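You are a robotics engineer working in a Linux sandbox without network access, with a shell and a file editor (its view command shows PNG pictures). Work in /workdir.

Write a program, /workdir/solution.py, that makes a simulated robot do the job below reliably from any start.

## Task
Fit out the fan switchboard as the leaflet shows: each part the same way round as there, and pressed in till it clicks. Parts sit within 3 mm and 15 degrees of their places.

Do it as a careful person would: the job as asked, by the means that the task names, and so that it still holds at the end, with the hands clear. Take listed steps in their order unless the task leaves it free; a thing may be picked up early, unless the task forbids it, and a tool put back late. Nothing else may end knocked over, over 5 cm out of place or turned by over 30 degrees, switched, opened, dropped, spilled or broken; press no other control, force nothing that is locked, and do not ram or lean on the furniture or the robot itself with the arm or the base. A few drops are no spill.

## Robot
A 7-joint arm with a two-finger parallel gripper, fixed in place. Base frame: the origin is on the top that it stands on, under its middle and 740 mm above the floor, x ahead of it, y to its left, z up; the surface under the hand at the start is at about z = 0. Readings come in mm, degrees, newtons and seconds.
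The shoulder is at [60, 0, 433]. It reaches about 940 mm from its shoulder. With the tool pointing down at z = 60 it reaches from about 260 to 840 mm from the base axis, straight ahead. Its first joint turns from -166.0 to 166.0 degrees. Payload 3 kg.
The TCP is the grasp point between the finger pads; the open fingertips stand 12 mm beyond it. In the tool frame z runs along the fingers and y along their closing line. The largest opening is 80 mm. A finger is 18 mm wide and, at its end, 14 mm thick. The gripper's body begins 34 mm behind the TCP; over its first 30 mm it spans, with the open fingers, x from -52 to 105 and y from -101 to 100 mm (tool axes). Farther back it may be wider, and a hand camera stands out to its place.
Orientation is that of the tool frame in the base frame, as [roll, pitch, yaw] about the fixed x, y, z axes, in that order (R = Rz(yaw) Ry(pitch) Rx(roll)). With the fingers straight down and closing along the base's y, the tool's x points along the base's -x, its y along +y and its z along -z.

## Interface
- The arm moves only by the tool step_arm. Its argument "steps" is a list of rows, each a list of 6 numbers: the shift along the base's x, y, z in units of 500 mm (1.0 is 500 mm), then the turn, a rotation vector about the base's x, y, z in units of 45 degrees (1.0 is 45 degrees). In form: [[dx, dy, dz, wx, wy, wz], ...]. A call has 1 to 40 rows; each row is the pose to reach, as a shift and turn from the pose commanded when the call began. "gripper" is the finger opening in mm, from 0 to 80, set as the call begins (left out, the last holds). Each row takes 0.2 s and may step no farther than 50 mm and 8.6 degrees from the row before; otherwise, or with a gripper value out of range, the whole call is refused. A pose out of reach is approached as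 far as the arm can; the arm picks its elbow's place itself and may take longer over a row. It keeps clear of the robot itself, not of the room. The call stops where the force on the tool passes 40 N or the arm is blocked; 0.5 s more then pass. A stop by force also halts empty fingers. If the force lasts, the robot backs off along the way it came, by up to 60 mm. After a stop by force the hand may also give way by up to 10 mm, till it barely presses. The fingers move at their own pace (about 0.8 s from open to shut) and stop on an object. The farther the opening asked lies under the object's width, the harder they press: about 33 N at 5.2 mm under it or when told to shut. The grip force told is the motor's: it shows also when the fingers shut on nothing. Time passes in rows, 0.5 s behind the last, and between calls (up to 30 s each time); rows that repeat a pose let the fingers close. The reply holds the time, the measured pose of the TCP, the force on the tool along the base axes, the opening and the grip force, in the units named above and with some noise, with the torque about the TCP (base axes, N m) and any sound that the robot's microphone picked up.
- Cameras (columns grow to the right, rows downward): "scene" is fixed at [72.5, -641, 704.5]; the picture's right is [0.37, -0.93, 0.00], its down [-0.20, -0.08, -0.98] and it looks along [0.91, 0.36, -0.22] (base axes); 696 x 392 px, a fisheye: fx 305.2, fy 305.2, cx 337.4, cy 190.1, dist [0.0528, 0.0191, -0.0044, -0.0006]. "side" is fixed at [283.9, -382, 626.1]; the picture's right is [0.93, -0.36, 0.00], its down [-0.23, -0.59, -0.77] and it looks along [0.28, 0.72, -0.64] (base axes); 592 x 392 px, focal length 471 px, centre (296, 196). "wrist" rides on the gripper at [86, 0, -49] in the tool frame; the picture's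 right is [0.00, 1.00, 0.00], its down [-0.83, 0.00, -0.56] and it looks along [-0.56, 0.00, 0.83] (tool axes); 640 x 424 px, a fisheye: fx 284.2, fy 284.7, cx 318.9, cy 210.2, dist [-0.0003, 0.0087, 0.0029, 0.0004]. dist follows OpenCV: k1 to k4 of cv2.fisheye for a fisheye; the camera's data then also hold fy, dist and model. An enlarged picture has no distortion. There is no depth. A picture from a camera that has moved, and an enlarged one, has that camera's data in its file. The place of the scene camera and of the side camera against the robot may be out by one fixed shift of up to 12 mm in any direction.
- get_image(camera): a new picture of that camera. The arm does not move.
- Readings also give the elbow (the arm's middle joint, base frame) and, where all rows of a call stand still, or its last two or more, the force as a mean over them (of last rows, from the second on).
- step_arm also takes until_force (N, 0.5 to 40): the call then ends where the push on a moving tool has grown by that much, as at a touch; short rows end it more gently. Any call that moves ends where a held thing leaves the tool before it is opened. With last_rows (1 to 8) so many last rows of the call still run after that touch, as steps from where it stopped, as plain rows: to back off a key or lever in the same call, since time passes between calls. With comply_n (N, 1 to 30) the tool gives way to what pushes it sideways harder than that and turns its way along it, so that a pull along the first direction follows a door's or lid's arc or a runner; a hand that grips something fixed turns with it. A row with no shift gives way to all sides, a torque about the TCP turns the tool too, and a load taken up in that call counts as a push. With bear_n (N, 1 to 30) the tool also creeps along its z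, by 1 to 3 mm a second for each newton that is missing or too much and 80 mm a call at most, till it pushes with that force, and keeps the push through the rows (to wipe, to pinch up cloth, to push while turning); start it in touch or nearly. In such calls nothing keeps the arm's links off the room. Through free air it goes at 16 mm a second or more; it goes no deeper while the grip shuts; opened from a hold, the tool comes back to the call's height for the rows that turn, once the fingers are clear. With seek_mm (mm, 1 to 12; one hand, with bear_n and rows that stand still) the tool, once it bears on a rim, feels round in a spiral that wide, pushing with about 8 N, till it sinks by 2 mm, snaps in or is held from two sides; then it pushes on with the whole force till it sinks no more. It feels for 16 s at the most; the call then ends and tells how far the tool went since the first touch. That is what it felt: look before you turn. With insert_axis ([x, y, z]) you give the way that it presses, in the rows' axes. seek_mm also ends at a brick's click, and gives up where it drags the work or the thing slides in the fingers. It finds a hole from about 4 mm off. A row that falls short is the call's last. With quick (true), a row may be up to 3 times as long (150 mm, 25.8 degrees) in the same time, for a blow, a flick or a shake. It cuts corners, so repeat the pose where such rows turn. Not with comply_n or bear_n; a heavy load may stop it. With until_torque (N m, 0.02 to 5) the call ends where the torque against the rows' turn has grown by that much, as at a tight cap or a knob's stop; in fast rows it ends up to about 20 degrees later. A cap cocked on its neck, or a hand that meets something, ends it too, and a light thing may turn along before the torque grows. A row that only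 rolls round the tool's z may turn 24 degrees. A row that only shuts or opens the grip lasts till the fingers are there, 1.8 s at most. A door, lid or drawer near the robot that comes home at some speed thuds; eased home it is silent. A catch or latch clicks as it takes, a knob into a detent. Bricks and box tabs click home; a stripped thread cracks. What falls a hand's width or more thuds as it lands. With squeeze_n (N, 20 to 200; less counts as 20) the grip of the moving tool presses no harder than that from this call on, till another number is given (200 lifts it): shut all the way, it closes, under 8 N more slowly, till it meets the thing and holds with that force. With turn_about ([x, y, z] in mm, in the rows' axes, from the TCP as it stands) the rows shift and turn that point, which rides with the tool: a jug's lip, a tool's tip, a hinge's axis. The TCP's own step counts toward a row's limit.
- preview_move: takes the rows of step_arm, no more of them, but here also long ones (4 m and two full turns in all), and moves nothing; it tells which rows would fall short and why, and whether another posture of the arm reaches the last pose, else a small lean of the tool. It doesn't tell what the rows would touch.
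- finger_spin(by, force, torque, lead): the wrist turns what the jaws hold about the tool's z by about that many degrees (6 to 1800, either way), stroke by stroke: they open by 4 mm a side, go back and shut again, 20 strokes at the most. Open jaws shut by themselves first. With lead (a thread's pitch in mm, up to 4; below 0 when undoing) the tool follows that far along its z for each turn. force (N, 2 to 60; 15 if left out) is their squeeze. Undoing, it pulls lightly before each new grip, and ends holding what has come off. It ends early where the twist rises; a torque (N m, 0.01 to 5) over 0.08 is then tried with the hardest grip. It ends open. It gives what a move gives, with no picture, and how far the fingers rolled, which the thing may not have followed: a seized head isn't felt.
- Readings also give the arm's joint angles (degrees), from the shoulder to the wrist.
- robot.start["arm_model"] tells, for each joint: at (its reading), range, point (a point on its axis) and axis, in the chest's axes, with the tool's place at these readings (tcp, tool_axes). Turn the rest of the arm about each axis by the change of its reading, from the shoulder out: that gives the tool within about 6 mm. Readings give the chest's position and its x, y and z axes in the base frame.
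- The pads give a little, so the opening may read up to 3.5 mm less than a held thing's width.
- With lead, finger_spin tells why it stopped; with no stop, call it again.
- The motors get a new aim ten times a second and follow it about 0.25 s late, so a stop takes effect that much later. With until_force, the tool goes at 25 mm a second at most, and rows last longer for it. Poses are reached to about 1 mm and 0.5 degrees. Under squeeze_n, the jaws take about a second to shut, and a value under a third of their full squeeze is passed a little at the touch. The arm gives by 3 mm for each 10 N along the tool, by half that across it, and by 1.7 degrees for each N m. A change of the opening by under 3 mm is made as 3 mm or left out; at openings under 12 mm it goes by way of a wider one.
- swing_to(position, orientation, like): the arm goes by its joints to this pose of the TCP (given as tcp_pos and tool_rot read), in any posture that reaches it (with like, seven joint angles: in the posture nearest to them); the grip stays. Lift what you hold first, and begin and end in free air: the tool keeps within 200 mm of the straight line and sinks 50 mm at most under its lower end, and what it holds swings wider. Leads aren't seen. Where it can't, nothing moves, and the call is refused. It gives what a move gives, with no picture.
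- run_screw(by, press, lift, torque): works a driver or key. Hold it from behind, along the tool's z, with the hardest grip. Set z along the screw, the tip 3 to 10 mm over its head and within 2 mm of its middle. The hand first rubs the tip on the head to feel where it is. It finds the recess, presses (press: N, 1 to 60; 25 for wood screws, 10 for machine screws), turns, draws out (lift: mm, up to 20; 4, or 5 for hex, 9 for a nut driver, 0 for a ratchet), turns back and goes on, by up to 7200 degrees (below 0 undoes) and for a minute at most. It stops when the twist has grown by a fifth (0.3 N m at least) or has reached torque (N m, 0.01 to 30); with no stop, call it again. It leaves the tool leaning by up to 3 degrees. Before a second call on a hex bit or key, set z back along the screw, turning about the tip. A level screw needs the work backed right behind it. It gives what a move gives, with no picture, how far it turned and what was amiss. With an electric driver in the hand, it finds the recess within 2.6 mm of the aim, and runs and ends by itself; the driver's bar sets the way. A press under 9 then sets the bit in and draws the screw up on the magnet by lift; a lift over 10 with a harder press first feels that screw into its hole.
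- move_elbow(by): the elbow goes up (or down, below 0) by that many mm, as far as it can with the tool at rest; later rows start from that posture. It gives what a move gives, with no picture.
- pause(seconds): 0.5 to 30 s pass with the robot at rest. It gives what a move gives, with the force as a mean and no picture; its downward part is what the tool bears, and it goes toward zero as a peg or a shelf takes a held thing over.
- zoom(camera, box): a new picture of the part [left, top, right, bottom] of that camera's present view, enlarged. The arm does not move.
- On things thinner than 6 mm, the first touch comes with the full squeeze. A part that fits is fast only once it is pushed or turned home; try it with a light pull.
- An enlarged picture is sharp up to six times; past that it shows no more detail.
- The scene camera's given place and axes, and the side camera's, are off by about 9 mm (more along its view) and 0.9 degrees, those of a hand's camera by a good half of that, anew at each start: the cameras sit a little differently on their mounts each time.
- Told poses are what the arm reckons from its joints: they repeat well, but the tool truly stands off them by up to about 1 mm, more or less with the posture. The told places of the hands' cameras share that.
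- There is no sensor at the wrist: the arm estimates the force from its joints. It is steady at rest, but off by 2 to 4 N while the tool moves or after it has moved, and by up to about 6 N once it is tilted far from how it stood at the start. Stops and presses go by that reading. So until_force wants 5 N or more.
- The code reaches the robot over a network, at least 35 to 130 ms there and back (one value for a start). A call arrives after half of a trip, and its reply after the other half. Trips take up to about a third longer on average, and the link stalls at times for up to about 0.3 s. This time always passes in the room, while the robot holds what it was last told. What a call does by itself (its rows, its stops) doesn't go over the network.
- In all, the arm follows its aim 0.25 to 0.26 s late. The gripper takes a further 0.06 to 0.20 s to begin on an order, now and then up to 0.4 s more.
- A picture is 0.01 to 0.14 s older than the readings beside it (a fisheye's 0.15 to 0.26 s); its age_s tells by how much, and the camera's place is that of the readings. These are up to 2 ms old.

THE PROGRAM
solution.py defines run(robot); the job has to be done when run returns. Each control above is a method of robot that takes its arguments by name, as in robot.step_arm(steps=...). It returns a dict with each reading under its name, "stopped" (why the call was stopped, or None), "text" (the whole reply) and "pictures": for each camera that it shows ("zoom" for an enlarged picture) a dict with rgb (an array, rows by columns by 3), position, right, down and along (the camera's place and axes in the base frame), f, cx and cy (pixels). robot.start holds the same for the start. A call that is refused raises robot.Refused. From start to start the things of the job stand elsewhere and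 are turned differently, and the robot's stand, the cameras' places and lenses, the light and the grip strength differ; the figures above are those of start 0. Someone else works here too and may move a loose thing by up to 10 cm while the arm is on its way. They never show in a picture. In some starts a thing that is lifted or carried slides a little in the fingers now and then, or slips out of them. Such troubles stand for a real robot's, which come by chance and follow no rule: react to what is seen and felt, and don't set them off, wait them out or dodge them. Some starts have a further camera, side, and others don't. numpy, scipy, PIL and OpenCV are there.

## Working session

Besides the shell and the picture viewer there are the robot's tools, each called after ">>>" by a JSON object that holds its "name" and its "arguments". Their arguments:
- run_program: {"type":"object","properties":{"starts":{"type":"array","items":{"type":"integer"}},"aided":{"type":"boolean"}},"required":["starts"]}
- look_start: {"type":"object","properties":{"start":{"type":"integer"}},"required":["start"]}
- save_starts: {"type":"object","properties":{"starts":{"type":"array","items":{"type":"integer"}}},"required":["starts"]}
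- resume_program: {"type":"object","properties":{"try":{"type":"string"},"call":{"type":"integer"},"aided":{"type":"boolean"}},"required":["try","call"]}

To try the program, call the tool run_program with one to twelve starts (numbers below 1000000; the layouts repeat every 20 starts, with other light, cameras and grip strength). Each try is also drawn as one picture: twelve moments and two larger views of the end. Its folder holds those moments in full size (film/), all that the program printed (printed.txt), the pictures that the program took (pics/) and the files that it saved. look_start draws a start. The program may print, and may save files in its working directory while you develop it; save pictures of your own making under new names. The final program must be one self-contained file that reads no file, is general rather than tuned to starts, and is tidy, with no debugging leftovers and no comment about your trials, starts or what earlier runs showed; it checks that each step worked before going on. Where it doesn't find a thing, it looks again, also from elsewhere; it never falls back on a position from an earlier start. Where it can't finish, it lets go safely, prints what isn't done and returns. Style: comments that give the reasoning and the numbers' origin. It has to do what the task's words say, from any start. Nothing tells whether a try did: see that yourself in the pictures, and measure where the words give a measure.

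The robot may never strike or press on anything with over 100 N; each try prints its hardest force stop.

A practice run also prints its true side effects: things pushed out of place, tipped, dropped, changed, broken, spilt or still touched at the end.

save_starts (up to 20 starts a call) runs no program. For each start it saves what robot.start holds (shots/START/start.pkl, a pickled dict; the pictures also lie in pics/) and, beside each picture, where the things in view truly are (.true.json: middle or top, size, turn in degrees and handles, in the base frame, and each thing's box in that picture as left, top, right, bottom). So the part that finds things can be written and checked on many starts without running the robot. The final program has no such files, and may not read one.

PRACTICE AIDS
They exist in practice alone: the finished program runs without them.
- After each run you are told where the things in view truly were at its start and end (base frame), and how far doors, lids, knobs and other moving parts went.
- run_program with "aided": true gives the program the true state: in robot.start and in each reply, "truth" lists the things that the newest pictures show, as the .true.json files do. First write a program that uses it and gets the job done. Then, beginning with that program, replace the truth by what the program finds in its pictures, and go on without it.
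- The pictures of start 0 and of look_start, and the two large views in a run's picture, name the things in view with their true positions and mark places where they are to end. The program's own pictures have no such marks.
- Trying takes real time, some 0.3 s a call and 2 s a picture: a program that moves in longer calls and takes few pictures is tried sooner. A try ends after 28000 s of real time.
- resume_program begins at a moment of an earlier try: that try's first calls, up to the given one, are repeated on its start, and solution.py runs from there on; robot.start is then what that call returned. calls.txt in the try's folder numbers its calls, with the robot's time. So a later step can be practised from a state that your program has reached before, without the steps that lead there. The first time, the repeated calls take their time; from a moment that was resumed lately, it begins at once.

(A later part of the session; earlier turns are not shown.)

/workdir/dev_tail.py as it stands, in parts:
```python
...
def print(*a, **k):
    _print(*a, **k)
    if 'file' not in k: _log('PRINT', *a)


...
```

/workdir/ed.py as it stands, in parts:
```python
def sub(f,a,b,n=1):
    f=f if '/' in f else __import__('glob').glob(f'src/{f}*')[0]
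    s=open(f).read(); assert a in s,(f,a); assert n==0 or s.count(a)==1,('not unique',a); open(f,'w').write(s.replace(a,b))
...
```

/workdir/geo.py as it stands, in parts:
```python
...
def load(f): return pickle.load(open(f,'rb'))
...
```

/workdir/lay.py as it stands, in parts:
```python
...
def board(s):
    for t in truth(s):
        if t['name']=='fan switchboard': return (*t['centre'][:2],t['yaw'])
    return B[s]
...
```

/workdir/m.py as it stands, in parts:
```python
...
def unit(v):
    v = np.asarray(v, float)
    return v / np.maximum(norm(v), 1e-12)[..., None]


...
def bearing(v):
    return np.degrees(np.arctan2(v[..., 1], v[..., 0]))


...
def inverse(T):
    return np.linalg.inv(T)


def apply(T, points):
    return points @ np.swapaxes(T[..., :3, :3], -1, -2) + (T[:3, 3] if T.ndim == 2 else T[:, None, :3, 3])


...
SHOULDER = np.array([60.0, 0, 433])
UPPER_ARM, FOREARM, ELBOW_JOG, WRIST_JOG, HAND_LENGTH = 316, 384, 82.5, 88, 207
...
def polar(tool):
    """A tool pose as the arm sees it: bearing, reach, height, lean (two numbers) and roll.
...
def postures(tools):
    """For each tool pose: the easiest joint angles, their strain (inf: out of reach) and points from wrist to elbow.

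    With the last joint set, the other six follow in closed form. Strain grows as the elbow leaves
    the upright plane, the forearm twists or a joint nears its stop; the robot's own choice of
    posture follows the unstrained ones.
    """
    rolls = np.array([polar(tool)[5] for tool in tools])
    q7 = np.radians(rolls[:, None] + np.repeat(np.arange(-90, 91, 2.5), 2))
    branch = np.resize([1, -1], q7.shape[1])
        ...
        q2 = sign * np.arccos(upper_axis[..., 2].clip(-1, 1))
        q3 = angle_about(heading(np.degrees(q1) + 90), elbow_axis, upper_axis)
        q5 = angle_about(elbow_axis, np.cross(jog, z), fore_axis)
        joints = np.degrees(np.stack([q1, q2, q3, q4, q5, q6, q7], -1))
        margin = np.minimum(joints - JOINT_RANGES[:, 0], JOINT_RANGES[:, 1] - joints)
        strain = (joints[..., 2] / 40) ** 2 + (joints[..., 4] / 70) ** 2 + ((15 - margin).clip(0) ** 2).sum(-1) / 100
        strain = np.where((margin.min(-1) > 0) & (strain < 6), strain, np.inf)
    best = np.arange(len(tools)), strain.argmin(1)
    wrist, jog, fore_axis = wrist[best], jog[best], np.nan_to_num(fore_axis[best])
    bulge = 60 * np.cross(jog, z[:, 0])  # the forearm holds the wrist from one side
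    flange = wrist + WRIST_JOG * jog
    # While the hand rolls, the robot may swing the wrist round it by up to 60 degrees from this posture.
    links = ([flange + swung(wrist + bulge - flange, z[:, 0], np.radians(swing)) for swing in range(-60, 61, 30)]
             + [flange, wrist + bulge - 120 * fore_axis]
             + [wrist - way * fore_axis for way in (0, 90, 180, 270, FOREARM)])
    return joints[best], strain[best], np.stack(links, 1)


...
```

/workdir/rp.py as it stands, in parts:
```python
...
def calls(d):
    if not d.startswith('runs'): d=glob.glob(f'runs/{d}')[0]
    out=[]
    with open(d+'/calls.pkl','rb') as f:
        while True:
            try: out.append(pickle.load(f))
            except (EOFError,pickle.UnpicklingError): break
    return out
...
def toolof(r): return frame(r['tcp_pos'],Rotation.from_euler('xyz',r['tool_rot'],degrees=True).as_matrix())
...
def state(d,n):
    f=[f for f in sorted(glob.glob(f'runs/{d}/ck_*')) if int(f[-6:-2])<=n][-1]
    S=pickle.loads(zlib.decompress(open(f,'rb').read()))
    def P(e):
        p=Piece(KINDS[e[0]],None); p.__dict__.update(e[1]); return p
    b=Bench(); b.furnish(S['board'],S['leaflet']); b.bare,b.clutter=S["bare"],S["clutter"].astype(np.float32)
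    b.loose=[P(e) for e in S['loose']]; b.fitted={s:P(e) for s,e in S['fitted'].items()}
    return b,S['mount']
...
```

```bash
cd /workdir && cat dev_tail.py; cat build.sh; cat lg.sh; cat rp.py; cat t_route.py; ls runs | tail -40; ls runs/022_start84
```

```text
# ---- development only: record all calls for replay, trace, checkpoint
import pickle as _pickle, time as _time, traceback as _tb, zlib as _zlib, os as _os, sys as _sys
_run = run
np.set_printoptions(suppress=True, precision=1, linewidth=200)
_logf = None
def _log(*a):
    if _logf: print(*a, file=_logf, flush=True)
_print = print
def print(*a, **k):
    _print(*a, **k)
    if 'file' not in k: _log('PRINT', *a)


class _Recorder:
    def __init__(self, robot):
        self.r, self.Refused, self.start = robot, robot.Refused, robot.start
        self.f = open('calls.pkl', 'wb'); self.n = 0
        self.dump('start', {}, robot.start)

    def dump(self, name, kw, reply):
        if isinstance(reply, dict):
            reply = dict(reply)
            reply['pictures'] = {k: dict(p, rgb=cv2.imencode('.png', p['rgb'])[1]) for k, p in (reply.get('pictures') or {}).items() if k in ('wrist', 'zoom')}
        _pickle.dump((name, kw, reply), self.f); self.f.flush()

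    def __getattr__(self, name):
        def call(**kw):
            self.n += 1
            try:
                reply = getattr(self.r, name)(**kw)
            except self.Refused as e:
                self.dump(name, kw, str(e)); _log('      REFUSED', self.n, name, e); raise
            self.dump(name, kw, reply)
            if name == 'preview_move' and 'fall short' in reply['text']:
                _log('      PREVIEW', self.n, reply['text'][reply['text'].find('('):][:160].replace('\n', ' '))
            if name == 'swing_to': _log('      swing', self.n)
            if reply.get('stopped') or 'heard' in reply['text'] or 'bear_n' in kw:
                _log('      call', self.n, 't', reply.get('clock'), {k: v for k, v in kw.items() if k != 'steps'}, reply.get('tcp_pos'), 'F', reply.get('wrist_force'), 'w', reply.get('width'),
                      '|'.join(l[:90] for l in reply['text'].split('\n') if l.startswith(('heard', 'stopped', 'the tool'))))
            return reply
        return call


_R = None
def _pp(T): return f'{T[:3, 3]} up{T[2, 2]:.2f} y{bearing(T[:3, 1]):.0f}'
def _dd(a, b):
    D = inverse(a) @ b
    return f'{D[:3, 3]} {turn_of(D)}'
def _wrap(cls, name, before=None, after=None):
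    if not hasattr(cls, name): return
    f = getattr(cls, name)
    def g(self, *a, **k):
        s = before(self, *a, **k) if before else None
        try: r = f(self, *a, **k)
        except Setback as e:
            if not getattr(e, 'logged', 0): _log('   SETBACK', _R.n, 'in', name, e); e.logged = 1
            raise
        if after: after(self, r, s, *a, **k)
        return r
    setattr(cls, name, g)
_sup = []
_fe = fit_edges
def fit_edges(*a, **k):
    r = _fe(*a, **k); _sup.append(round(float(r[1]), 2)); del _sup[:-5]; return r
def _state(j):
    b = j.bench
    P = lambda p: (KINDS.index(p.kind), {k: v for k, v in p.__dict__.items() if k != 'kind'})
    return dict(mount=j.arm.mount, camera=j.arm.camera, board=b.board, leaflet=b.leaflet, bare=b.bare, clutter=b.clutter, loose=[P(p) for p in b.loose], fitted={s: P(p) for s, p in b.fitted.items()})
def _restore(j, S):
    def P(e):
        p = Piece(KINDS[e[0]], None); p.__dict__.update(e[1]); return p
    b = j.bench; j.arm.mount = S['mount']; j.arm.camera = S['camera']; b.furnish(S['board'], S['leaflet']); b.bare, b.clutter = S['bare'], S['clutter']
    b.loose = [P(e) for e in S['loose']]; b.fitted = {s: P(e) for s, e in S['fitted'].items()}
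def _adv(j, piece, step):
    if _logf: open(f'ck_{_R.n:04d}.z', 'wb').write(_zlib.compress(_pickle.dumps(_state(j)), 1))
    _log(f'== {_R.n} t{j.arm.reading["clock"]:.0f} step {step} {piece.kind.name} {_pp(piece.pose)}')
_wrap(Job, 'advance', _adv)
_wrap(Job, 'survey', None, lambda j, r, s: _log('survey', _R.n, _pp(j.bench.board), 'mount', _dd(np.eye(4), j.arm.mount), len(j.bench.loose), 'parts', 'leaflet', _pp(j.bench.leaflet @ pose((0, 96.5, 0)))))
_wrap(Job, 'scan', lambda j, *a, **k: list(j.bench.loose), lambda j, r, s, spot, *a, **k: _log('   scan', _R.n, spot[:2].round(), '+', [f'{p.kind.name} {p.middle.round()} up{p.pose[2,2]:.1f}' for p in j.bench.loose if p not in s], '-', [p.kind.name for p in s if p not in j.bench.loose]))
_wrap(Job, 'confirm', lambda j, p: p.pose, lambda j, r, s, p: _log('   confirm', _R.n, _dd(s, p.pose), _sup[-3:]))
_wrap(Job, 'take', None, lambda j, r, s, p, h: _log('   take', _R.n, polar(h.tool).round(), f'w {h.width:.1f} reads {j.arm.opening} cost {h.cost:.1f}'))
_wrap(Job, 'put_down', None, lambda j, r, s, *a: _log('   put', _R.n, polar(j.arm.tool).round()))
_wrap(Job, 'seat_in', None, lambda j, r, s, v, seat, *a: _log('      seat', _dd(seat, r), _sup[-1:]))
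_wrap(Job, 'line_up', lambda j, *a: j.arm.tool @ j.load[1].held, lambda j, r, s, *a: _log('   line_up', _R.n, 'in hand', _dd(s, j.arm.tool @ j.load[1].held), _sup[-3:-1], 'home', _dd(j.arm.tool, r)))
_wrap(Job, 'press_in', None, lambda j, r, s, home, *a: _log('   press', _R.n, r, _dd(home, j.arm.tool), 'F', j.arm.reading['wrist_force']))
_df = difference; _last = [None]
def difference(a, b):
    _last[0] = r = _df(a, b); return r
_wrap(Job, 'verify', None, lambda j, r, s, *a: _log('   verify', _R.n, *_last[0], _sup[-2:], 'clicked' if j.arm.clicked else 'NOCLICK'))
for _n in ('approach', 'carry', 'fit', 'recover', 'release', 'travel'): _wrap(Job, _n)


def run(robot):
    global _R, _logf
    t = _time.process_time(); _logf = open('log.txt', 'w')
    if 'wrist' not in (robot.start.get('pictures') or {}):
        robot.start['pictures'] = robot.get_image(camera='wrist')['pictures']
        S = _pickle.loads(_zlib.decompress(open(open('/workdir/resume.txt').read().strip(), 'rb').read()))
        Job.survey = lambda j: _restore(j, S)
        robot.start['pictures']['wrist']['position'] = apply(frame(robot.start['tcp_pos'], Rotation.from_euler('xyz', robot.start['tool_rot'], degrees=True).as_matrix()), S['camera'][:3, 3])
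    _R = _Recorder(robot)
    try:
        _run(_R)
    except Exception:
        _log(_tb.format_exc()); _print(_tb.format_exc()[-300:])
    print('calls', _R.n, 'cpu', round(_time.process_time() - t))


# ---- test of the recovery: let go of the part over the board
_DROPS = float(open('/workdir/drops.txt').read()) if _os.path.exists('/workdir/drops.txt') else 0
_J = [None, False, None, {}]
def _fit_before(j, goals, step):
    if _J[2] is None: _J[2] = np.random.default_rng(int(abs(j.bench.board[0, 3]) * 1000))
    _J[0] = j; _J[1] = step not in _J[3] and _J[2].random() < _DROPS; _J[3][step] = 1
_wrap(Job, 'fit', _fit_before)
_wrap(Job, 'press_in', lambda j, *a: _J.__setitem__(1, False))
_st = Arm.step
def _step(self, poses, **options):
    j, armed, rng, _ = _J
    if armed and j.load:
        local = [apply(inverse(j.bench.board) @ T @ j.load[1].held, j.load[0].kind.middle) for T in poses]
        over = [k for k, p in enumerate(local) if abs(p[0]) < 135 and abs(p[1]) < 105 and (k == 0 or norm(p - local[k - 1]) > 1)]
        if over and rng.random() < 0.5:
            k = rng.choice(over); _J[1] = False
            _st(self, poses[:k + 1])
            _log('   INJECT', _R.n, j.load[0].kind.name, local[k])
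            _st(self, [raised(pose(rng.normal(0, 5, 3)) @ poses[min(k + 1, len(poses) - 1)], 8)] * 2, gripper=self.opening + 8)
            _st(self, [raised(self.tool, 10)] * 3)
            return 'TEST left the tool'
    return _st(self, poses, **options)
Arm.step = _step
_rc = Job.recover
def _recover(j):
    if j.load and j.arm.opening > j.load[1].width + 3:
        j.arm.move([raised(j.arm.tool, 30)]); j.arm.wait(gripper=0)
    return _rc(j)
Job.recover = _recover
_wrap(Bench, 'fallen', None, lambda b, r, s, v, kind, spot, reach, *a: _log('      fallen', _R.n, kind.name, reach, None if r is None else _pp(inverse(b.board) @ r)))
#!/bin/bash
cd /workdir; cat src/s*.py > m.py; cat m.py dev_tail.py > solution.py; python -m pyflakes m.py 2>/dev/null; python -c "import time;t=time.time();import m;print('import',round(time.time()-t,1))"
#!/bin/bash
# compact log
grep -v -e ' swing ' runs/$1*/log.txt -h | sed -e 's/; the commanded.*//; s/stopped in row \([0-9]*\): the force on the tool changed.*/touch r\1/; s/np.float64//; s/array//; s/the tool went since the first touch/went/; s/stopped in row 10: it sank.*/sank/; s/  */ /g' | cut -c1-${2:-200}
"""Replay helpers."""
import pickle,cv2,numpy as np,glob
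import m
from m import *
def calls(d):
    if not d.startswith('runs'): d=glob.glob(f'runs/{d}')[0]
    out=[]
    with open(d+'/calls.pkl','rb') as f:
        while True:
            try: out.append(pickle.load(f))
            except (EOFError,pickle.UnpicklingError): break
    return out
def decoded(r):
    r=dict(r); r['pictures']={k:dict(p,rgb=cv2.imdecode(p['rgb'],1)) for k,p in r['pictures'].items()}; return r
def toolof(r): return frame(r['tcp_pos'],Rotation.from_euler('xyz',r['tool_rot'],degrees=True).as_matrix())
def views(d,mount=np.eye(4),only=None):
    V={}; C=calls(d); cam=inverse(toolof(C[0][2]))@camera_pose(C[0][2]['pictures']['wrist'])
    for n,(name,kw,r) in enumerate(C):
        if isinstance(r,str): continue
        if 'tcp_pos' in r: last=r
        if name in('zoom','get_image') and (only is None or n in only):
            p=list(decoded(r)['pictures'].values())[0]; p['position']=apply(toolof(last),cam[:3,3]); V[n]=View(p,toolof(last),last['width'],mount)
    return V
class End(BaseException): pass
class Replay:
    class Refused(Exception): pass
    def __init__(s,d,stop=10**9): s.c=calls(d); s.n=0; s.start=decoded(s.c[0][2]); s.stop=stop
    def __getattr__(s,name):
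        def call(**kw):
            s.n+=1
            if s.n>=len(s.c) or s.n>s.stop: raise End()
            nm,k,r=s.c[s.n]
            if nm!=name: print('DIVERGED at',s.n,nm,name); raise End()
            if isinstance(r,str): raise s.Refused(r)
            return decoded(r)
        return call
def draw(v,items,gain=1.3):
    im=(255*(v.picture['rgb'][:,:,::-1]/255.)**(1/gain)).astype(np.uint8).copy()
    for solids,T,*bl in items:
        P,N=v.outline(solids,T,bl[0] if bl else ())
        if len(P)<2: continue
        fine=max(.35,1.2*v.pixel_size(P.mean(0))); ok=abs(nearest_edges(v,P,N,2*fine))<fine
        for u,o in zip(v.pixels(P),ok): cv2.circle(im,(int(u[0]*16),int(u[1]*16)),20,(0,255,255) if o else (0,0,255),-1,cv2.LINE_AA,4)
    return im
def tile(ims,n,out='v/a.png',s=1):
    ims=[cv2.resize(i,(640,640)) if i.shape[:2]!=ims[0].shape[:2] else i for i in ims]
    ims=[cv2.copyMakeBorder(i,0,640-i.shape[0],0,640-i.shape[1],0) for i in ims]
    while len(ims)%n: ims.append(np.zeros_like(ims[0]))
    M=np.vstack([np.hstack(ims[i:i+n]) for i in range(0,len(ims),n)])
    cv2.imwrite(out,cv2.resize(M,None,fx=s,fy=s,interpolation=cv2.INTER_AREA))
np.set_printoptions(suppress=True,precision=2,linewidth=170)
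NAMES={'white switch module':SWITCH,'red indicator module':INDICATOR,'ivory fuse holder':HOLDER,'green fuse carrier':CARRIER,'cream fan regulator':REGULATOR,'grey dimmer module':DIMMER,'white socket module':SOCKET,'black dimmer knob':BLACK_KNOB,'blue regulator knob':BLUE_KNOB}
def true_poses(s):
    """(kind,[candidate poses]) of the start layout"""
    import tr
    out=[]
    for t in tr.truth(s%20):
        if t['name'] in NAMES:
            k=NAMES[t['name']]; h=k.corners[:,2].max(); c=[]
            for f in ((0,180) if t['tilt'] else (0,)):
                for g in ((0,180) if t['tilt'] and k is SWITCH else (0,)):
                    c.append(pose(t['centre'],(t['yaw']+f)*Z)@pose(turn=t['tilt']*Y)@pose((0,0,-h/2),g*Z))
            out.append((k,c))
    return out
import zlib
def state(d,n):
    f=[f for f in sorted(glob.glob(f'runs/{d}/ck_*')) if int(f[-6:-2])<=n][-1]
    S=pickle.loads(zlib.decompress(open(f,'rb').read()))
    def P(e):
        p=Piece(KINDS[e[0]],None); p.__dict__.update(e[1]); return p
    b=Bench(); b.furnish(S['board'],S['leaflet']); b.bare,b.clutter=S["bare"],S["clutter"].astype(np.float32)
    b.loose=[P(e) for e in S['loose']]; b.fitted={s:P(e) for s,e in S['fitted'].items()}
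    return b,S['mount']
def dd(a,b):
    D=inverse(a)@b; return f'{D[:3,3]} {turn_of(D)}'

def some_views(d,ns,mount):
    V={}
    with open(glob.glob(f'runs/{d}')[0]+'/calls.pkl','rb') as f:
        for n in range(max(ns)+1):
            name,kw,r=pickle.load(f)
            if isinstance(r,str): continue
            if n==0: cam=inverse(toolof(r))@camera_pose(r['pictures']['wrist'])
            if 'tcp_pos' in r: last=r
            if n in ns:
                p=list(decoded(r)['pictures'].values())[0]; p['position']=apply(toolof(last),cam[:3,3]); V[n]=View(p,toolof(last),last['width'],mount)
    return V
"""kinematic dry run of the job: planner + routes"""
from rp import *; import sys,time,t_plan
from t_plan import world,desc
def jiggle(b,rng):
    for p in b.loose:
        if rng.random()<.5:
            for _ in range(20):
                T=pose(p.middle*(1,1,0)+heading(rng.uniform(0,360))*rng.uniform(20,100),rng.uniform(-40,40)*Z)@pose(-p.middle*(1,1,0))@p.pose
                q=Piece(p.kind,T); R=widened(b.relief(p),12)
                if R[cells(q.corners)].max()==0 and b.bare[cells(q.corners)].all() and 200<norm(q.middle[:2])<860: p.pose=T; break
ST=[]
def dry(s,seed=None,verbose=False):
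    b=world(s); out=[]; tot=0; worst=0
    tray=block(100,80,0,25); stamp(b.clutter,apply(b.board@pose((465,-30,0)),tray.corners))
    if seed is not None: jiggle(b,np.random.default_rng(seed))
    tool=from_polar((polar(b.board@STRAIGHT_DOWN)[0],450,300,0,0,0))
    for i,(k,place,_) in enumerate(STEPS):
        seat=b.board@pose(place); p=min((p for p in b.loose if p.kind is k),key=lambda p:norm(p.middle-SHOULDER)); line=[]
        for n in range(7):
            mv=Planner(b,p).moves(seat)
            if not mv: line.append(f'STUCK {p.middle.round()}'); break
            S=Space(b); holds=list(dict.fromkeys(x.hold for x in mv))[:5]
            h=None
            for j,hh in enumerate(holds):
                r=S.routes(tool,raised(hh.tool,HOVER),max(hh.opening,60))
                if r: h=hh; break
            if h is None: line.append(f'NOROUTE {p.middle.round()}'); break
            c=S.route_cost(r[0],max(h.opening,60),None)
            if j or c>6: line.append(f'[HOLD{j} c{c:.0f}]')
            S=Space(b,p); m=None; pts=apply(h.held,k.corners)
            for j,mm in enumerate([x for x in mv if x.hold is h][:6]):
                g=mm.goal@inverse(h.held); r=S.routes(raised(h.tool,20),raised(g,k.depth+25 if mm.purpose=='fit' else 35),h.width,pts)
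                if r: m=mm; break
            if m is None: line.append(f'NOCARRY {desc(mv[0])}'); break
            c=S.route_cost(r[0],h.width,pts)
            if j or c>6: line.append(f'[GOAL{j} c{c:.0f}]')
            if m.purpose=='fit' and i<7:
                w=apply(inverse(b.board),r[0][:,:3,3]); w=np.vstack([np.linspace(p_,q_,6) for p_,q_ in zip(w,w[1:])]); ds=norm(np.diff(w,axis=0))
                dh=np.minimum(norm(w[1:,:2]-(63,-36)),norm(w[1:,:2]-(-63,-36)))
                ST.append((ds.sum(),ds[(abs(w[1:,0])<110)&(abs(w[1:,1])<80)].sum(),ds[dh<45].sum(),w[:,2].max()))
            line.append(desc(m)); tot+=1; tool=raised(g,HOVER); worst=max(worst,m.hold.cost)
            if m.purpose=='fit': break
            p.shifts+=m.purpose=='shift'; p.pose=k.settled(m.goal)
        else: line.append('LOOP')
        b.loose.remove(p); p.pose=seat; b.fitted[i]=p
        l=f"  {k.name[:12]:12} "+' '.join(line)
        if verbose or any(w in l for w in ('STUCK','NO','LOOP','[')): out.append(l)
    print('start',s,seed,'moves',tot,f'worst {worst:.1f}',flush=True)
    if out: print('\n'.join(out),flush=True)
if __name__=='__main__':
    seed=None if sys.argv[1]=='-' else int(sys.argv[1])
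    for s in map(int,sys.argv[2:]): dry(s,None if seed is None else seed+s)
    print('mean length, over board, near holes, height',np.mean(ST,0))
018_start18
018_start19
019_start39
019_start43
019_start44
019_start45
020_start46
020_start47
020_start49
020_start50
020_start51
020_start52
020_start53
020_start54
020_start55
020_start57
021_start60
021_start61
021_start62
021_start63
021_start64
021_start65
021_start68
021_start72
021_start76
021_start77
021_start78
021_start79
022_start80
022_start82
022_start83
022_start84
022_start85
022_start86
022_start87
022_start88
022_start90
022_start91
022_start93
022_start98
calls.pkl
calls.txt
ck_0054.z
ck_0072.z
ck_0086.z
ck_0106.z
ck_0124.z
ck_0148.z
ck_0168.z
ck_0181.z
ck_0199.z
ck_0219.z
ck_0241.z
ck_0273.z
ck_0293.z
ck_0314.z
ck_0334.z
ck_0356.z
ck_0372.z
ck_0400.z
ck_0420.z
ck_0444.z
ck_0474.z
ck_0506.z
ck_0522.z
ck_0548.z
ck_0568.z
ck_0600.z
ck_0620.z
film
film.png
log.txt
pics
printed.txt
solution.py
```

```bash
cd /workdir && cat > e20.py <<'EOF'
from rp import *
import pickle
def light(d):
    out=[]
    with open(d+'/calls.pkl','rb') as f:
        while True:
            try: n,k,r=pickle.load(f)
            except Exception: break
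            if isinstance(r,dict): r={a:b for a,b in r.items() if a!='pictures'}
            out.append((n,k,r))
    return out
if __name__=='__main__':
    C=light('runs/022_start84')
    b,_=state('022_start84',170)
    print(b.board)
    for n in range(158,182):
        name,kw,r=C[n]
        if isinstance(r,str) or 'tcp_pos' not in r: print(n,name,str(r)[:100] if isinstance(r,str) else r['text'][:200].replace('\n',' ')); continue
        T=toolof(r); j,s,l=postures(T[None])
        print(n,name,len(kw.get('steps',[])),polar(T).round(),'q',np.round(r['joint angles']),'plan',j[0].round(),s.round(1),'elbow',np.round(r['elbow']),l[0,-1].round(),'board',apply(inverse(b.board),np.array(r['elbow'])).round(), r.get('stopped'))
    print(C[172][2]['text'])
EOF
python e20.py; ./lg.sh 022_start84 | sed -n '/== 148/,/== 199/p'; cat src/s2_models.py | sed -n 1,135p
```

```text
[[   0.      1.      0.    282.53]
 [  -1.      0.      0.   -349.78]
 [   0.      0.      1.      0.  ]
 [   0.      0.      0.      1.  ]]
158 step_arm 23 [  6. 394.  42.   0.  -0. -40.] q [  0.  37.  -3. 144. -48.  -3.   0.] plan [  6.  36.   0. 148.  -0.  -5. -40.] [0.] elbow [317.  -3. 635.] [394.  37. 631.] board [-347.   36.  635.] None
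159 step_arm 1 [  7. 394.  70.   0.  -0. -40.] q [ -5.  32.   2. 147. -47.   1.  -2.] plan [  6.  31.   0. 151.  -0.  -2. -40.] [0.] elbow [296. -17. 659.] [373.  36. 660.] board [-333.   14.  659.] None
160 swing_to 0 [  7. 394.  69.   0.  -0. -39.] q [  6.  31.   0. 151.  -2.  -2. -38.] plan [  6.  31.   0. 151.  -0.  -2. -39.] [0.] elbow [292.  25. 662.] [373.  36. 659.] board [-375.   11.  662.] None
161 preview_move every row is in reach
162 step_arm 16 [  -3.  399.   51.    0.    0. -121.] q [-12.  35.   0. 145. -41.  -0. -88.] plan [  -4.   35.    1.  148.   -1.   -3. -121.] [0.] elbow [305. -50. 643.] [389. -20. 642.] board [-300.   23.  643.] None
163 step_arm 1 [  -3.  398.   70.    0.    0. -121.] q [-15.  32.   3. 147. -40.   2. -90.] plan [  -4.   31.    1.  150.   -1.   -0. -121.] [0.] elbow [290. -55. 659.] [375. -19. 661.] board [-295.    8.  659.] None
164 swing_to 0 [  -3.  398.   70.    0.    0. -121.] q [  -5.   31.    1.  150.   -7.   -0. -116.] plan [  -4.   31.    1.  150.   -1.   -1. -121.] [0.] elbow [292. -20. 662.] [375. -19. 661.] board [-330.   10.  662.] None
165 step_arm 2 [  -3.  399.   50.    0.    0. -121.] q [  -5.   35.    0.  148.   -7.   -3. -116.] plan [  -4.   35.    1.  148.   -1.   -3. -121.] [0.] elbow [308. -20. 645.] [390. -20. 641.] board [-330.   27.  645.] None
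166 step_arm 8 [  -3.  398.   16.    0.    0. -121.] q [  -3.   42.   -1.  145.   -7.   -6. -115.] plan [  -3.   42.    0.  145.   -0.   -6. -121.] [0.] elbow [332. -16. 614.] [414. -17. 604.] board [-334.   50.  614.] None
167 step_arm 3 [  -3.  398.   16.    0.    0. -121.] q [  -3.   42.   -1.  145.   -7.   -6. -115.] plan [  -3.   42.    0.  145.   -0.   -6. -121.] [0.] elbow [332. -16. 614.] [414. -17. 604.] board [-334.   50.  614.] None
168 step_arm 5 [  -3.  398.   61.    0.    0. -121.] q [  -3.   33.    0.  149.   -1.   -2. -120.] plan [  -3.   33.    0.  149.   -0.   -2. -121.] [0.] elbow [300. -13. 654.] [382. -16. 652.] board [-337.   19.  654.] None
169 preview_move every row is in reach
170 step_arm 13 [ -2. 400.  61. -11.  20. -75.] q [ 26.  36. -20. 136.   8.  30. -74.] plan [  8.  34.  -6. 136. -12.  31. -60.] [0.1] elbow [298.  82. 641.] [385.  30. 662.] board [-432.   17.  641.] None
171 preview_move every row is in reach
172 step_arm 12 [ -1. 402.  61. -20.  37. -34.] q [ 35.  46. -27. 122.   8.  56. -32.] plan [ 11.  41.  -6. 122. -13.  57. -17.] [0.1] elbow [311. 129. 597.] [406.  53. 639.] board [-479.   30.  597.] stopped in row 12: the arm was blocked; the commanded pose is now the measured one
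173 step_arm 4 [ -1. 402.  61. -20.  37. -34.] q [ 35.  46. -27. 122.   8.  56. -32.] plan [ 11.  41.  -6. 122. -13.  57. -17.] [0.1] elbow [311. 129. 597.] [406.  53. 640.] board [-479.   30.  597.] None
174 step_arm 2 [ -1. 402.  62. -20.  37. -34.] q [ 35.  46. -27. 122.   8.  56. -32.] plan [ 11.  41.  -6. 122. -13.  57. -17.] [0.1] elbow [311. 129. 597.] [406.  53. 640.] board [-479.   30.  597.] None
175 step_arm 4 [ -1. 402. 106. -20.  37. -34.] q [ 37.  40. -30. 125.   5.  60. -31.] plan [  9.  35.  -4. 125. -14.  61. -17.] [0.1] elbow [291. 120. 631.] [381.  43. 676.] board [-470.   10.  631.] None
176 preview_move every row is in reach
177 step_arm 20 [-19. 391. 265.  -0.  -0. -94.] q [ 19. -11. -41. 157. -14.  32. -84.] plan [-21.  -9.   2. 158.   0.  31. -94.] [0.] elbow [ 77. -51. 755.] [158. -33. 801.] board [-299. -204.  755.] None
178 step_arm 1 [-19. 391. 287.  -0.  -0. -94.] q [ 19. -16. -41. 156. -18.  37. -81.] plan [-20. -12.   1. 157.   0.  35. -94.] [0.] elbow [ 52. -61. 754.] [136. -25. 807.] board [-289. -230.  754.] None
179 swing_to 0 [-19. 391. 287.   0.   0. -94.] q [-19. -12.  -1. 157.  -0.  35. -94.] plan [-19. -12.  -0. 157.  -0.  35. -94.] [0.] elbow [ 72.  -5. 759.] [136. -27. 807.] board [-345. -210.  759.] None
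180 step_arm 2 [-19. 391. 265.   0.   0. -94.] q [-19.  -9.  -1. 158.  -0.  31. -94.] plan [-19.  -9.   0. 158.   0.  31. -94.] [0.] elbow [ 91. -12. 758.] [158. -35. 801.] board [-338. -191.  758.] None
181 zoom 2.19 times; it has an f, cx and cy of its own
clock: 312.1
tcp_pos: [462.0, -7.9, 61.4]
tool_rot: [174.9, -41.8, -144.8]
wrist_force: [0.3, 1.1, 0.5]
torque: [0.04, -0.08, 0.14]
width: 58.8
finger_force: 0.1
joint angles: [34.8, 46.5, -27.3, 121.9, 7.7, 56.4, -32.0]
elbow: [311.1, 129.1, 597.1]
joints allow a turn about the tool's z of: [180.0, -220.0]
the upper arm leant on something, up to 31 N
chest position: [-0.0, -0.0, 433.0]
chest axes: [[1.0, 0.0, 0.0], [0.0, 1.0, 0.0], [0.0, 0.0, 1.0]]
hardest press of base, trunk or arm so far: 31 N
stops so far: 1
stopped in row 12: the arm was blocked; the commanded pose is now the measured one
== 148 t269 step 2 white switch [461.7 -59.7 9. ] up0.12 y137
 confirm 152 [ 0.1 -0.7 -0.3] [-0.4 0.4 -0.2] [0.99, 0.85, 0.99]
 take 156 [-10. 390. 15. 0. 0. 34.] w 36.7 reads 34.8 cost 1.2
 put 168 [ -3. 398. 61. 0. 0. -121.]
== 168 t304 step 2 white switch [439.2 -18.9 9.1] up0.12 y-62
 call 172 t 312.1 {'gripper': (59.0)} [462.0, -7.9, 61.4] F [0.3, 1.1, 0.5] w 58.8 stopped in row 12: the arm was blocked
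 SETBACK 172 in travel the arm stopped in row 12: the arm was blocked
PRINT Step 3: the arm stopped in row 12: the arm was blocked.
 scan 181 [462. -8.] + [] - []
== 181 t324 step 2 white switch [ 407.8 -363.3 9.1] up0.12 y-103
 confirm 187 [-0.5 0.1 0.2] [ 0.3 -0.1 0. ] [0.95, 0.31, 0.29]
 take 191 [-45. 524. 15. 3. -4. -32.] w 45.0 reads 45.1 cost 0.0
 put 199 [-87. 516. 60. -2. -4. 29.]
== 199 t358 step 2 white switch [ 98.5 -494.9 9.1] up0.12 y154
# ---------------------------------------------------------------- the things
# Sizes are measured on close-up pictures. A part's frame has its origin in the
# middle of its foot, z toward its face, and x and y as the board's when fitted.

class Kind:
    """The shape of a part, and how it is held and told apart from its turned twins.

    grip: the fingertips stay above this height, to clear the seat even if the part slides up in the push
    depth: how far it slides in, or on, till it is home
    turns: turns about z that leave the outline the same
    marks: painted patches that show which way round it is
    """

    def __init__(self, name, solids, grip, depth, turns, marks=()):
        self.name, self.solids, self.marks = name, solids, list(marks)
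        self.grip, self.depth, self.turns = grip, depth, list(turns)
        self.round = len(self.turns) > 4
        self.corners = np.vstack([solid.corners for solid in solids])
        self.middle = np.average([solid.corners.mean(0) for solid in solids], 0, [s.volume for s in solids])
        self.radius = norm(self.corners - self.middle).max()
        # The ways it can lie, each as the direction that then points down: upright
        # first, then on a side, on an end and on its face.
        planes = ConvexHull(self.corners).equations
        self.downs = []
        for down in (-Z, X, Y, Z + 0.2 * X, Z + 0.2 * Y):
            for _ in range(5):
                rate = planes[:, :3] @ down
                way = -(planes[:, :3] @ self.middle + planes[:, 3]) / np.maximum(rate, 1e-6)
                down = planes[np.argmin(way), :3]
            if all(down @ other < 0.98 and not (self.round and abs(down[2] - other[2]) < 0.1)
                   for other in self.downs):
                self.downs.append(down)

    def flipped(self, T):
        return T @ pose(self.middle, 180 * X) @ pose(-self.middle)

    def twins(self, T):
        """The poses with the same outline as T. A part on its face has no twin: what stands out there tilts it."""
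        return [T @ pose(turn=turn * Z) for turn in (self.turns if T[2, 2] > -0.5 else [0])]

    def twin(self, T, like):
        """Of the poses that have the same outline as T, the one nearest to `like`."""
        if self.round and T[:3, 2] @ like[:3, 2] < -0.5:
            T = self.flipped(T)
        return min(self.twins(T), key=lambda twin: norm(difference(like, twin)[1]))

    def resting(self, down, spot, yaw):
        """The pose in which it lies with `down` downward and its middle over the spot."""
        T = pose(turn=yaw * Z) @ pose(turn=tipping(down, -Z))
        T[:3, 3] = spot - np.append(apply(T, self.middle)[:2], apply(T, self.corners)[:, 2].min())
        return T

    def settled(self, T):
        """The pose that it drops into when it is let go on the table, nearly at rest."""
        downs = [pose(turn=turn * Z)[:3, :3] @ down for down in self.downs for turn in self.turns]
        down = min((T[:3, :3] @ down for down in downs), key=lambda down: down[2])
        foot = apply(T, self.middle) * (1, 1, 0)
        T = pose(foot, tipping(down, -Z)) @ pose(-foot) @ T
        return raised(T, -apply(T, self.corners)[:, 2].min())


def module(width, colour, fillet=0.8):
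    """A dark body that goes into the board, under a flange that stays on top."""
    return [plug(width - 4, 39, 20, 1.5, 3, 'dark'), block(width, 45, 20, 30, colour, fillet)]


def patch(corners, height, colour):
    return Solid([(x, y, height + dz) for x, y in corners for dz in (0, 0.05)], colour)


SHAFT = drum(6, 30, 40, 'metal', 0.5, sides=12)
ROCKER = Solid([(x, y, z) for x in (-8, 8) for y, z in ((-16.6, 30), (-16.6, 30.3), (15.8, 35), (16.5, 30))], 'white')
HALF_TURNS, QUARTER_TURNS, ANY_TURN = range(0, 360, 180), range(0, 360, 90), range(0, 360, 3)

SWITCH = Kind('white switch', module(23, 'white') + [ROCKER], 22.5, 20, HALF_TURNS,
              [block(16, 4, 30, 30.05, 'red', at=(0, -19.5))])
INDICATOR = Kind('red indicator', module(23, 'red') + [block(13.7, 26, 30, 34, 'red', 1.0)], 22.5, 20, HALF_TURNS)
HOLDER = Kind('ivory fuse holder', module(23, 'ivory', 0.3) + [block(12.7, 26.6, 30, 30.05, 'pocket')],
              22.5, 20, HALF_TURNS)
CARRIER = Kind('green fuse carrier', [plug(12, 26, 10, 1.2, 2.5, 'brass'), block(16, 32, 10, 26, 'green', 1.5)],
               14, 10, HALF_TURNS)
REGULATOR = Kind('cream fan regulator', module(46, 'ivory') + [SHAFT], 22.5, 20, QUARTER_TURNS,
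                 [patch([(-3.6, 21.7), (3.6, 21.7), (0, 16)], 30, 'red')])
DIMMER = Kind('grey dimmer', module(23, 'grey') + [SHAFT], 22.5, 20, HALF_TURNS)
SOCKET = Kind('white socket', module(46, 'white'), 22.5, 20, QUARTER_TURNS,
              [drum(size, 30, 30.05, 'dark', at=at, sides=12)
               for size, at in ((9, (0, 10.8)), (6.5, (-9.2, -7.4)), (6.5, (9.2, -7.4)))])
BLACK_KNOB = Kind('black dimmer knob', [drum(18, 0, 16, 'dark', 1.0)], 6, 10, ANY_TURN)
BLUE_KNOB = Kind('blue regulator knob', [drum(29, 0, 16, 'blue', 1.0)], 6, 10, ANY_TURN,
                 [block(3, 13.5, 16.55, 16.6, 'white', at=(0, 6.75))])

# The leaflet's steps in their order, with the place of each part's foot in the board's
# frame: origin on the table under its middle, x to the right as in the leaflet, y toward
# the row of switches. The last entry is the step whose part carries this one.
STEPS = [(SWITCH, (-75, 36, 24), None), (SWITCH, (-45, 36, 24), None), (SWITCH, (-15, 36, 24), None),
         (SWITCH, (15, 36, 24), None), (INDICATOR, (45, 36, 24), None), (HOLDER, (75, 36, 24), None),
         (CARRIER, (75, 36, 44), 5), (REGULATOR, (-63, -36, 24), None), (DIMMER, (0, -36, 24), None),
         (SOCKET, (63, -36, 24), None), (BLACK_KNOB, (0, -36, 54), 8), (BLUE_KNOB, (-63, -36, 54), 7)]
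KINDS = list(dict.fromkeys(kind for kind, _, _ in STEPS))

BOARD_TOP = 44
BOX = block(220, 160, 0, BOARD_TOP, 'wood')
CLEATS = [block(256, 122, 0, 11), block(182, 196, 0, 11)]
# The sharp lines on the board's top: its rim and its holes, each 0.6 wider than the body it takes.
BOARD_LINES = [block(216, 156, BOARD_TOP - 0.05, BOARD_TOP)] + [
    block(np.ptp(kind.solids[0].corners[:, 0]) + 0.6, 39.6, BOARD_TOP, BOARD_TOP + 0.05, at=place[:2])
    for kind, place, base in STEPS if base is None]

# The leaflet leans back at 60 degrees on a prop; its frame's origin is the middle of its front edge.
LEAFLET_WIDTH, LEAFLET_DEPTH, LEAFLET_HEIGHT, LEAFLET_SLOPE = 420, 193, 265, np.tan(np.radians(60))
LEAFLET = Solid([(x, y, z) for x in (-LEAFLET_WIDTH / 2, LEAFLET_WIDTH / 2)
                 for y, z in ((0, 0), (LEAFLET_DEPTH, 0), (LEAFLET_HEIGHT / LEAFLET_SLOPE, LEAFLET_HEIGHT))])

# In the base frame: the plate that the robot stands on, the pedestal under it and the robot's column.
STAND = [block(345, 347, 68, 100, at=(-22.5, 48.5)), drum(250, 0, 68, sides=12), drum(210, 100, 480, sides=12)]


def hand_solids(opening):
    """The fingers and what stands behind them, in the tool's frame."""
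    fingers = [Solid([(a * half_width, side * (opening / 2 + out), z) for a in (-1, 1)
                      for half_width, thickness, z in ((6.5, 12, 12), (9, 14, 9.5), (10.5, 26, -34))
                      for out in (0, thickness)]) for side in (-1, 1)]
    return fingers + HAND_BODY


HAND_BODY = [
    Solid([(a * x, b * 101, z) for a in (-1, 1) for b in (-1, 1)
           for x, z in ((18, -34), (21, -45), (27, -90), (31, -100))]),
    block(24, 25, -86, -49, at=(-40, 0)),
    Solid([(x, y, z) for y in (-15, 15)
           for x, z in ((96, -55), (111, -75), (91, -88), (75, -68), (25, -80), (25, -95))]),
    drum(90, -160, -100, sides=12)]
FINGERTIP, PAD_MIDDLE, FULL_OPENING = 12, 3, 80
```

```bash
cd /workdir && cat > e21.py <<'EOF'
from e20 import *
import os
rows=[]
for d in sorted(glob.glob('runs/02[012]_*')):
    C=light(d); b,_=state(d[5:],10**4)
    R=[(n,name,r) for n,(name,kw,r) in enumerate(C) if isinstance(r,dict) and 'tcp_pos' in r and 'elbow' in r and name in('step_arm','swing_to')]
    T=np.array([toolof(r) for _,_,r in R]); j,s,l=postures(T)
    E=np.array([r['elbow'] for _,_,r in R]); Q=np.array([r['joint angles'] for _,_,r in R])
    inv=inverse(b.board)
    def wd(P):
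        p=apply(inv,P); return np.minimum(p[:,0]+590,390-p[:,1])
    da,dp=wd(E),wd(l[:,-1])
    line=unit(l[:,7]-SHOULDER); nrm=unit(np.cross(line,l[:,-1]-SHOULDER)); lat=((E-SHOULDER)*nrm).sum(1)
    ok=np.isfinite(s)
    k=np.argmin(da)
    print(d[5:],'board',b.board[:2,3].round(),round(bearing(b.board[:3,0])),'min actual',round(da[k]),'at',R[k][0],'plan',round(dp[k]),'minplan',round(dp[ok].min()),'lat max',np.percentile(abs(lat[ok]),[90,99,100]).round(),'n<180',(da<180).sum())
    rows.append(np.c_[da,dp,lat,abs(Q-j).max(1)][ok])
np.save('v/elbow.npy',np.vstack(rows))
EOF
python e21.py
```

```text
020_start46 board [518. 118.] -135 min actual 406 at 526 plan 339 minplan 339 lat max [ 67. 110. 115.] n<180 0
020_start47 board [519. 189.] -135 min actual 365 at 474 plan 263 minplan 263 lat max [ 63. 107. 113.] n<180 0
020_start49 board [448. 117.] -135 min actual 327 at 599 plan 252 minplan 252 lat max [56. 86. 99.] n<180 0
020_start50 board [448.  47.] -135 min actual 365 at 718 plan 287 minplan 287 lat max [ 63. 118. 203.] n<180 0
020_start51 board [483. 153.] -135 min actual 307 at 568 plan 237 minplan 237 lat max [ 56. 102. 116.] n<180 0
020_start52 board [ 450. -232.] -180 min actual 364 at 873 plan 283 minplan 283 lat max [ 66. 112. 123.] n<180 0
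020_start53 board [482.  83.] -135 min actual 359 at 542 plan 282 minplan 282 lat max [ 68. 110. 120.] n<180 0
020_start54 board [448.  48.] -135 min actual 373 at 554 plan 296 minplan 296 lat max [ 55. 103. 109.] n<180 0
020_start55 board [448.  47.] -135 min actual 359 at 641 plan 278 minplan 278 lat max [ 59. 104. 131.] n<180 0
020_start57 board [233. 450.] -90 min actual 306 at 1281 plan 227 minplan 227 lat max [ 63. 115. 219.] n<180 0
021_start60 board [554. 153.] -135 min actual 361 at 96 plan 316 minplan 294 lat max [ 53. 103. 304.] n<180 0
021_start61 board [519. 188.] -135 min actual 370 at 482 plan 307 minplan 307 lat max [ 65. 104. 124.] n<180 0
021_start62 board [483. 154.] -135 min actual 324 at 576 plan 256 minplan 252 lat max [ 76. 235. 261.] n<180 0
021_start63 board [282. 450.] -90 min actual 408 at 469 plan 456 minplan 281 lat max [ 62.  98. 162.] n<180 0
021_start64 board [ 283. -349.] -90 min actual 132 at 173 plan 214 minplan 176 lat max [ 64. 113. 154.] n<180 9
021_start65 board [483. 153.] -135 min actual 324 at 510 plan 289 minplan 250 lat max [ 62. 116. 152.] n<180 0
021_start68 board [ 350. -283.] 180 min actual 395 at 621 plan 321 minplan 318 lat max [ 62. 102. 106.] n<180 0
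021_start72 board [ 451. -233.] -180 min actual 365 at 505 plan 284 minplan 284 lat max [ 57. 109. 119.] n<180 0
021_start76 board [448. 118.] -135 min actual 308 at 509 plan 229 minplan 229 lat max [ 63. 109. 114.] n<180 0
021_start77 board [232. 450.] -90 min actual 304 at 655 plan 227 minplan 225 lat max [ 56.  97. 112.] n<180 0
021_start78 board [ 351. -284.] 180 min actual 404 at 753 plan 322 minplan 322 lat max [ 63. 123. 201.] n<180 0
021_start79 board [447. 118.] -135 min actual 350 at 442 plan 287 minplan 287 lat max [ 59.  88. 107.] n<180 0
022_start80 board [553. 153.] -135 min actual 352 at 100 plan 269 minplan 269 lat max [ 66. 122. 160.] n<180 0
022_start82 board [483. 153.] -135 min actual 325 at 617 plan 255 minplan 255 lat max [ 61. 106. 130.] n<180 0
022_start83 board [283. 450.] -90 min actual 408 at 477 plan 455 minplan 280 lat max [ 66. 109. 154.] n<180 0
022_start84 board [ 283. -350.] -90 min actual 111 at 172 plan 188 minplan 188 lat max [ 63. 109. 146.] n<180 5
022_start85 board [483. 154.] -135 min actual 343 at 557 plan 315 minplan 251 lat max [ 67. 175. 244.] n<180 0
022_start86 board [519. 118.] -135 min actual 391 at 276 plan 413 minplan 337 lat max [ 64. 111. 113.] n<180 0
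022_start87 board [518. 189.] -135 min actual 362 at 526 plan 259 minplan 259 lat max [ 66. 115. 231.] n<180 0
022_start88 board [ 350. -282.] -180 min actual 396 at 662 plan 323 minplan 319 lat max [ 64. 110. 139.] n<180 0
022_start90 board [448.  47.] -135 min actual 363 at 704 plan 285 minplan 285 lat max [ 66. 114. 135.] n<180 0
022_start91 board [482. 153.] -135 min actual 307 at 693 plan 237 minplan 237 lat max [ 60.  99. 120.] n<180 0
022_start93 board [483.  83.] -135 min actual 367 at 636 plan 280 minplan 280 lat max [ 66. 110. 116.] n<180 0
022_start98 board [ 350. -283.] -180 min actual 405 at 708 plan 322 minplan 322 lat max [ 60. 101. 127.] n<180 0
```

```bash
cd /workdir && cat ed.py && cat > p7.py <<'EOF'
from ed import *
sub('s4', """    wrist, jog, fore_axis = wrist[best], jog[best], np.nan_to_num(fore_axis[best])
""", """    wrist, jog, fore_axis = wrist[best], jog[best], np.nan_to_num(fore_axis[best])
    elbow = wrist - FOREARM * fore_axis + ELBOW_JOG * np.cross(fore_axis, np.nan_to_num(elbow_axis[best]))
""")
sub('s4', """             + [wrist - way * fore_axis for way in (0, 90, 180, 270, FOREARM)])""",
 """             + [wrist - way * fore_axis for way in (0, 90, 180, 270, FOREARM)] + [elbow])""")
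EOF
python p7.py; ./build.sh; python e20.py | sed -n '3,14p' | cut -c1-200
```

```text
def sub(f,a,b,n=1):
    f=f if '/' in f else __import__('glob').glob(f'src/{f}*')[0]
    s=open(f).read(); assert a in s,(f,a); assert n==0 or s.count(a)==1,('not unique',a); open(f,'w').write(s.replace(a,b))
def between(f,a,b,new):
    f=f if '/' in f else __import__('glob').glob(f'src/{f}*')[0]
    s=open(f).read(); i=s.index(a); j=s.index(b,i) if b else len(s); open(f,'w').write(s[:i]+new+s[j:])
import 0.4
 [   0.      0.      1.      0.  ]
 [   0.      0.      0.      1.  ]]
158 step_arm 23 [  6. 394.  42.   0.  -0. -40.] q [  0.  37.  -3. 144. -48.  -3.   0.] plan [  6.  36.   0. 148.  -0.  -5. -40.] [0.] elbow [317.  -3. 635.] [476.  46. 625.] board [-347.   36.  635.] 
159 step_arm 1 [  7. 394.  70.   0.  -0. -40.] q [ -5.  32.   2. 147. -47.   1.  -2.] plan [  6.  31.   0. 151.  -0.  -2. -40.] [0.] elbow [296. -17. 659.] [455.  45. 658.] board [-333.   14.  659.] N
160 swing_to 0 [  7. 394.  69.   0.  -0. -39.] q [  6.  31.   0. 151.  -2.  -2. -38.] plan [  6.  31.   0. 151.  -0.  -2. -39.] [0.] elbow [292.  25. 662.] [455.  45. 657.] board [-375.   11.  662.] N
161 preview_move every row is in reach
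162 step_arm 16 [  -3.  399.   51.    0.    0. -121.] q [-12.  35.   0. 145. -41.  -0. -88.] plan [  -4.   35.    1.  148.   -1.   -3. -121.] [0.] elbow [305. -50. 643.] [472. -25. 638.] board [-300. 
163 step_arm 1 [  -3.  398.   70.    0.    0. -121.] q [-15.  32.   3. 147. -40.   2. -90.] plan [  -4.   31.    1.  150.   -1.   -0. -121.] [0.] elbow [290. -55. 659.] [457. -24. 660.] board [-295.  
164 swing_to 0 [  -3.  398.   70.    0.    0. -121.] q [  -5.   31.    1.  150.   -7.   -0. -116.] plan [  -4.   31.    1.  150.   -1.   -1. -121.] [0.] elbow [292. -20. 662.] [457. -24. 660.] board [
165 step_arm 2 [  -3.  399.   50.    0.    0. -121.] q [  -5.   35.    0.  148.   -7.   -3. -116.] plan [  -4.   35.    1.  148.   -1.   -3. -121.] [0.] elbow [308. -20. 645.] [472. -24. 637.] board [
166 step_arm 8 [  -3.  398.   16.    0.    0. -121.] q [  -3.   42.   -1.  145.   -7.   -6. -115.] plan [  -3.   42.    0.  145.   -0.   -6. -121.] [0.] elbow [332. -16. 614.] [496. -21. 595.] board [
167 step_arm 3 [  -3.  398.   16.    0.    0. -121.] q [  -3.   42.   -1.  145.   -7.   -6. -115.] plan [  -3.   42.    0.  145.   -0.   -6. -121.] [0.] elbow [332. -16. 614.] [496. -21. 595.] board [
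```

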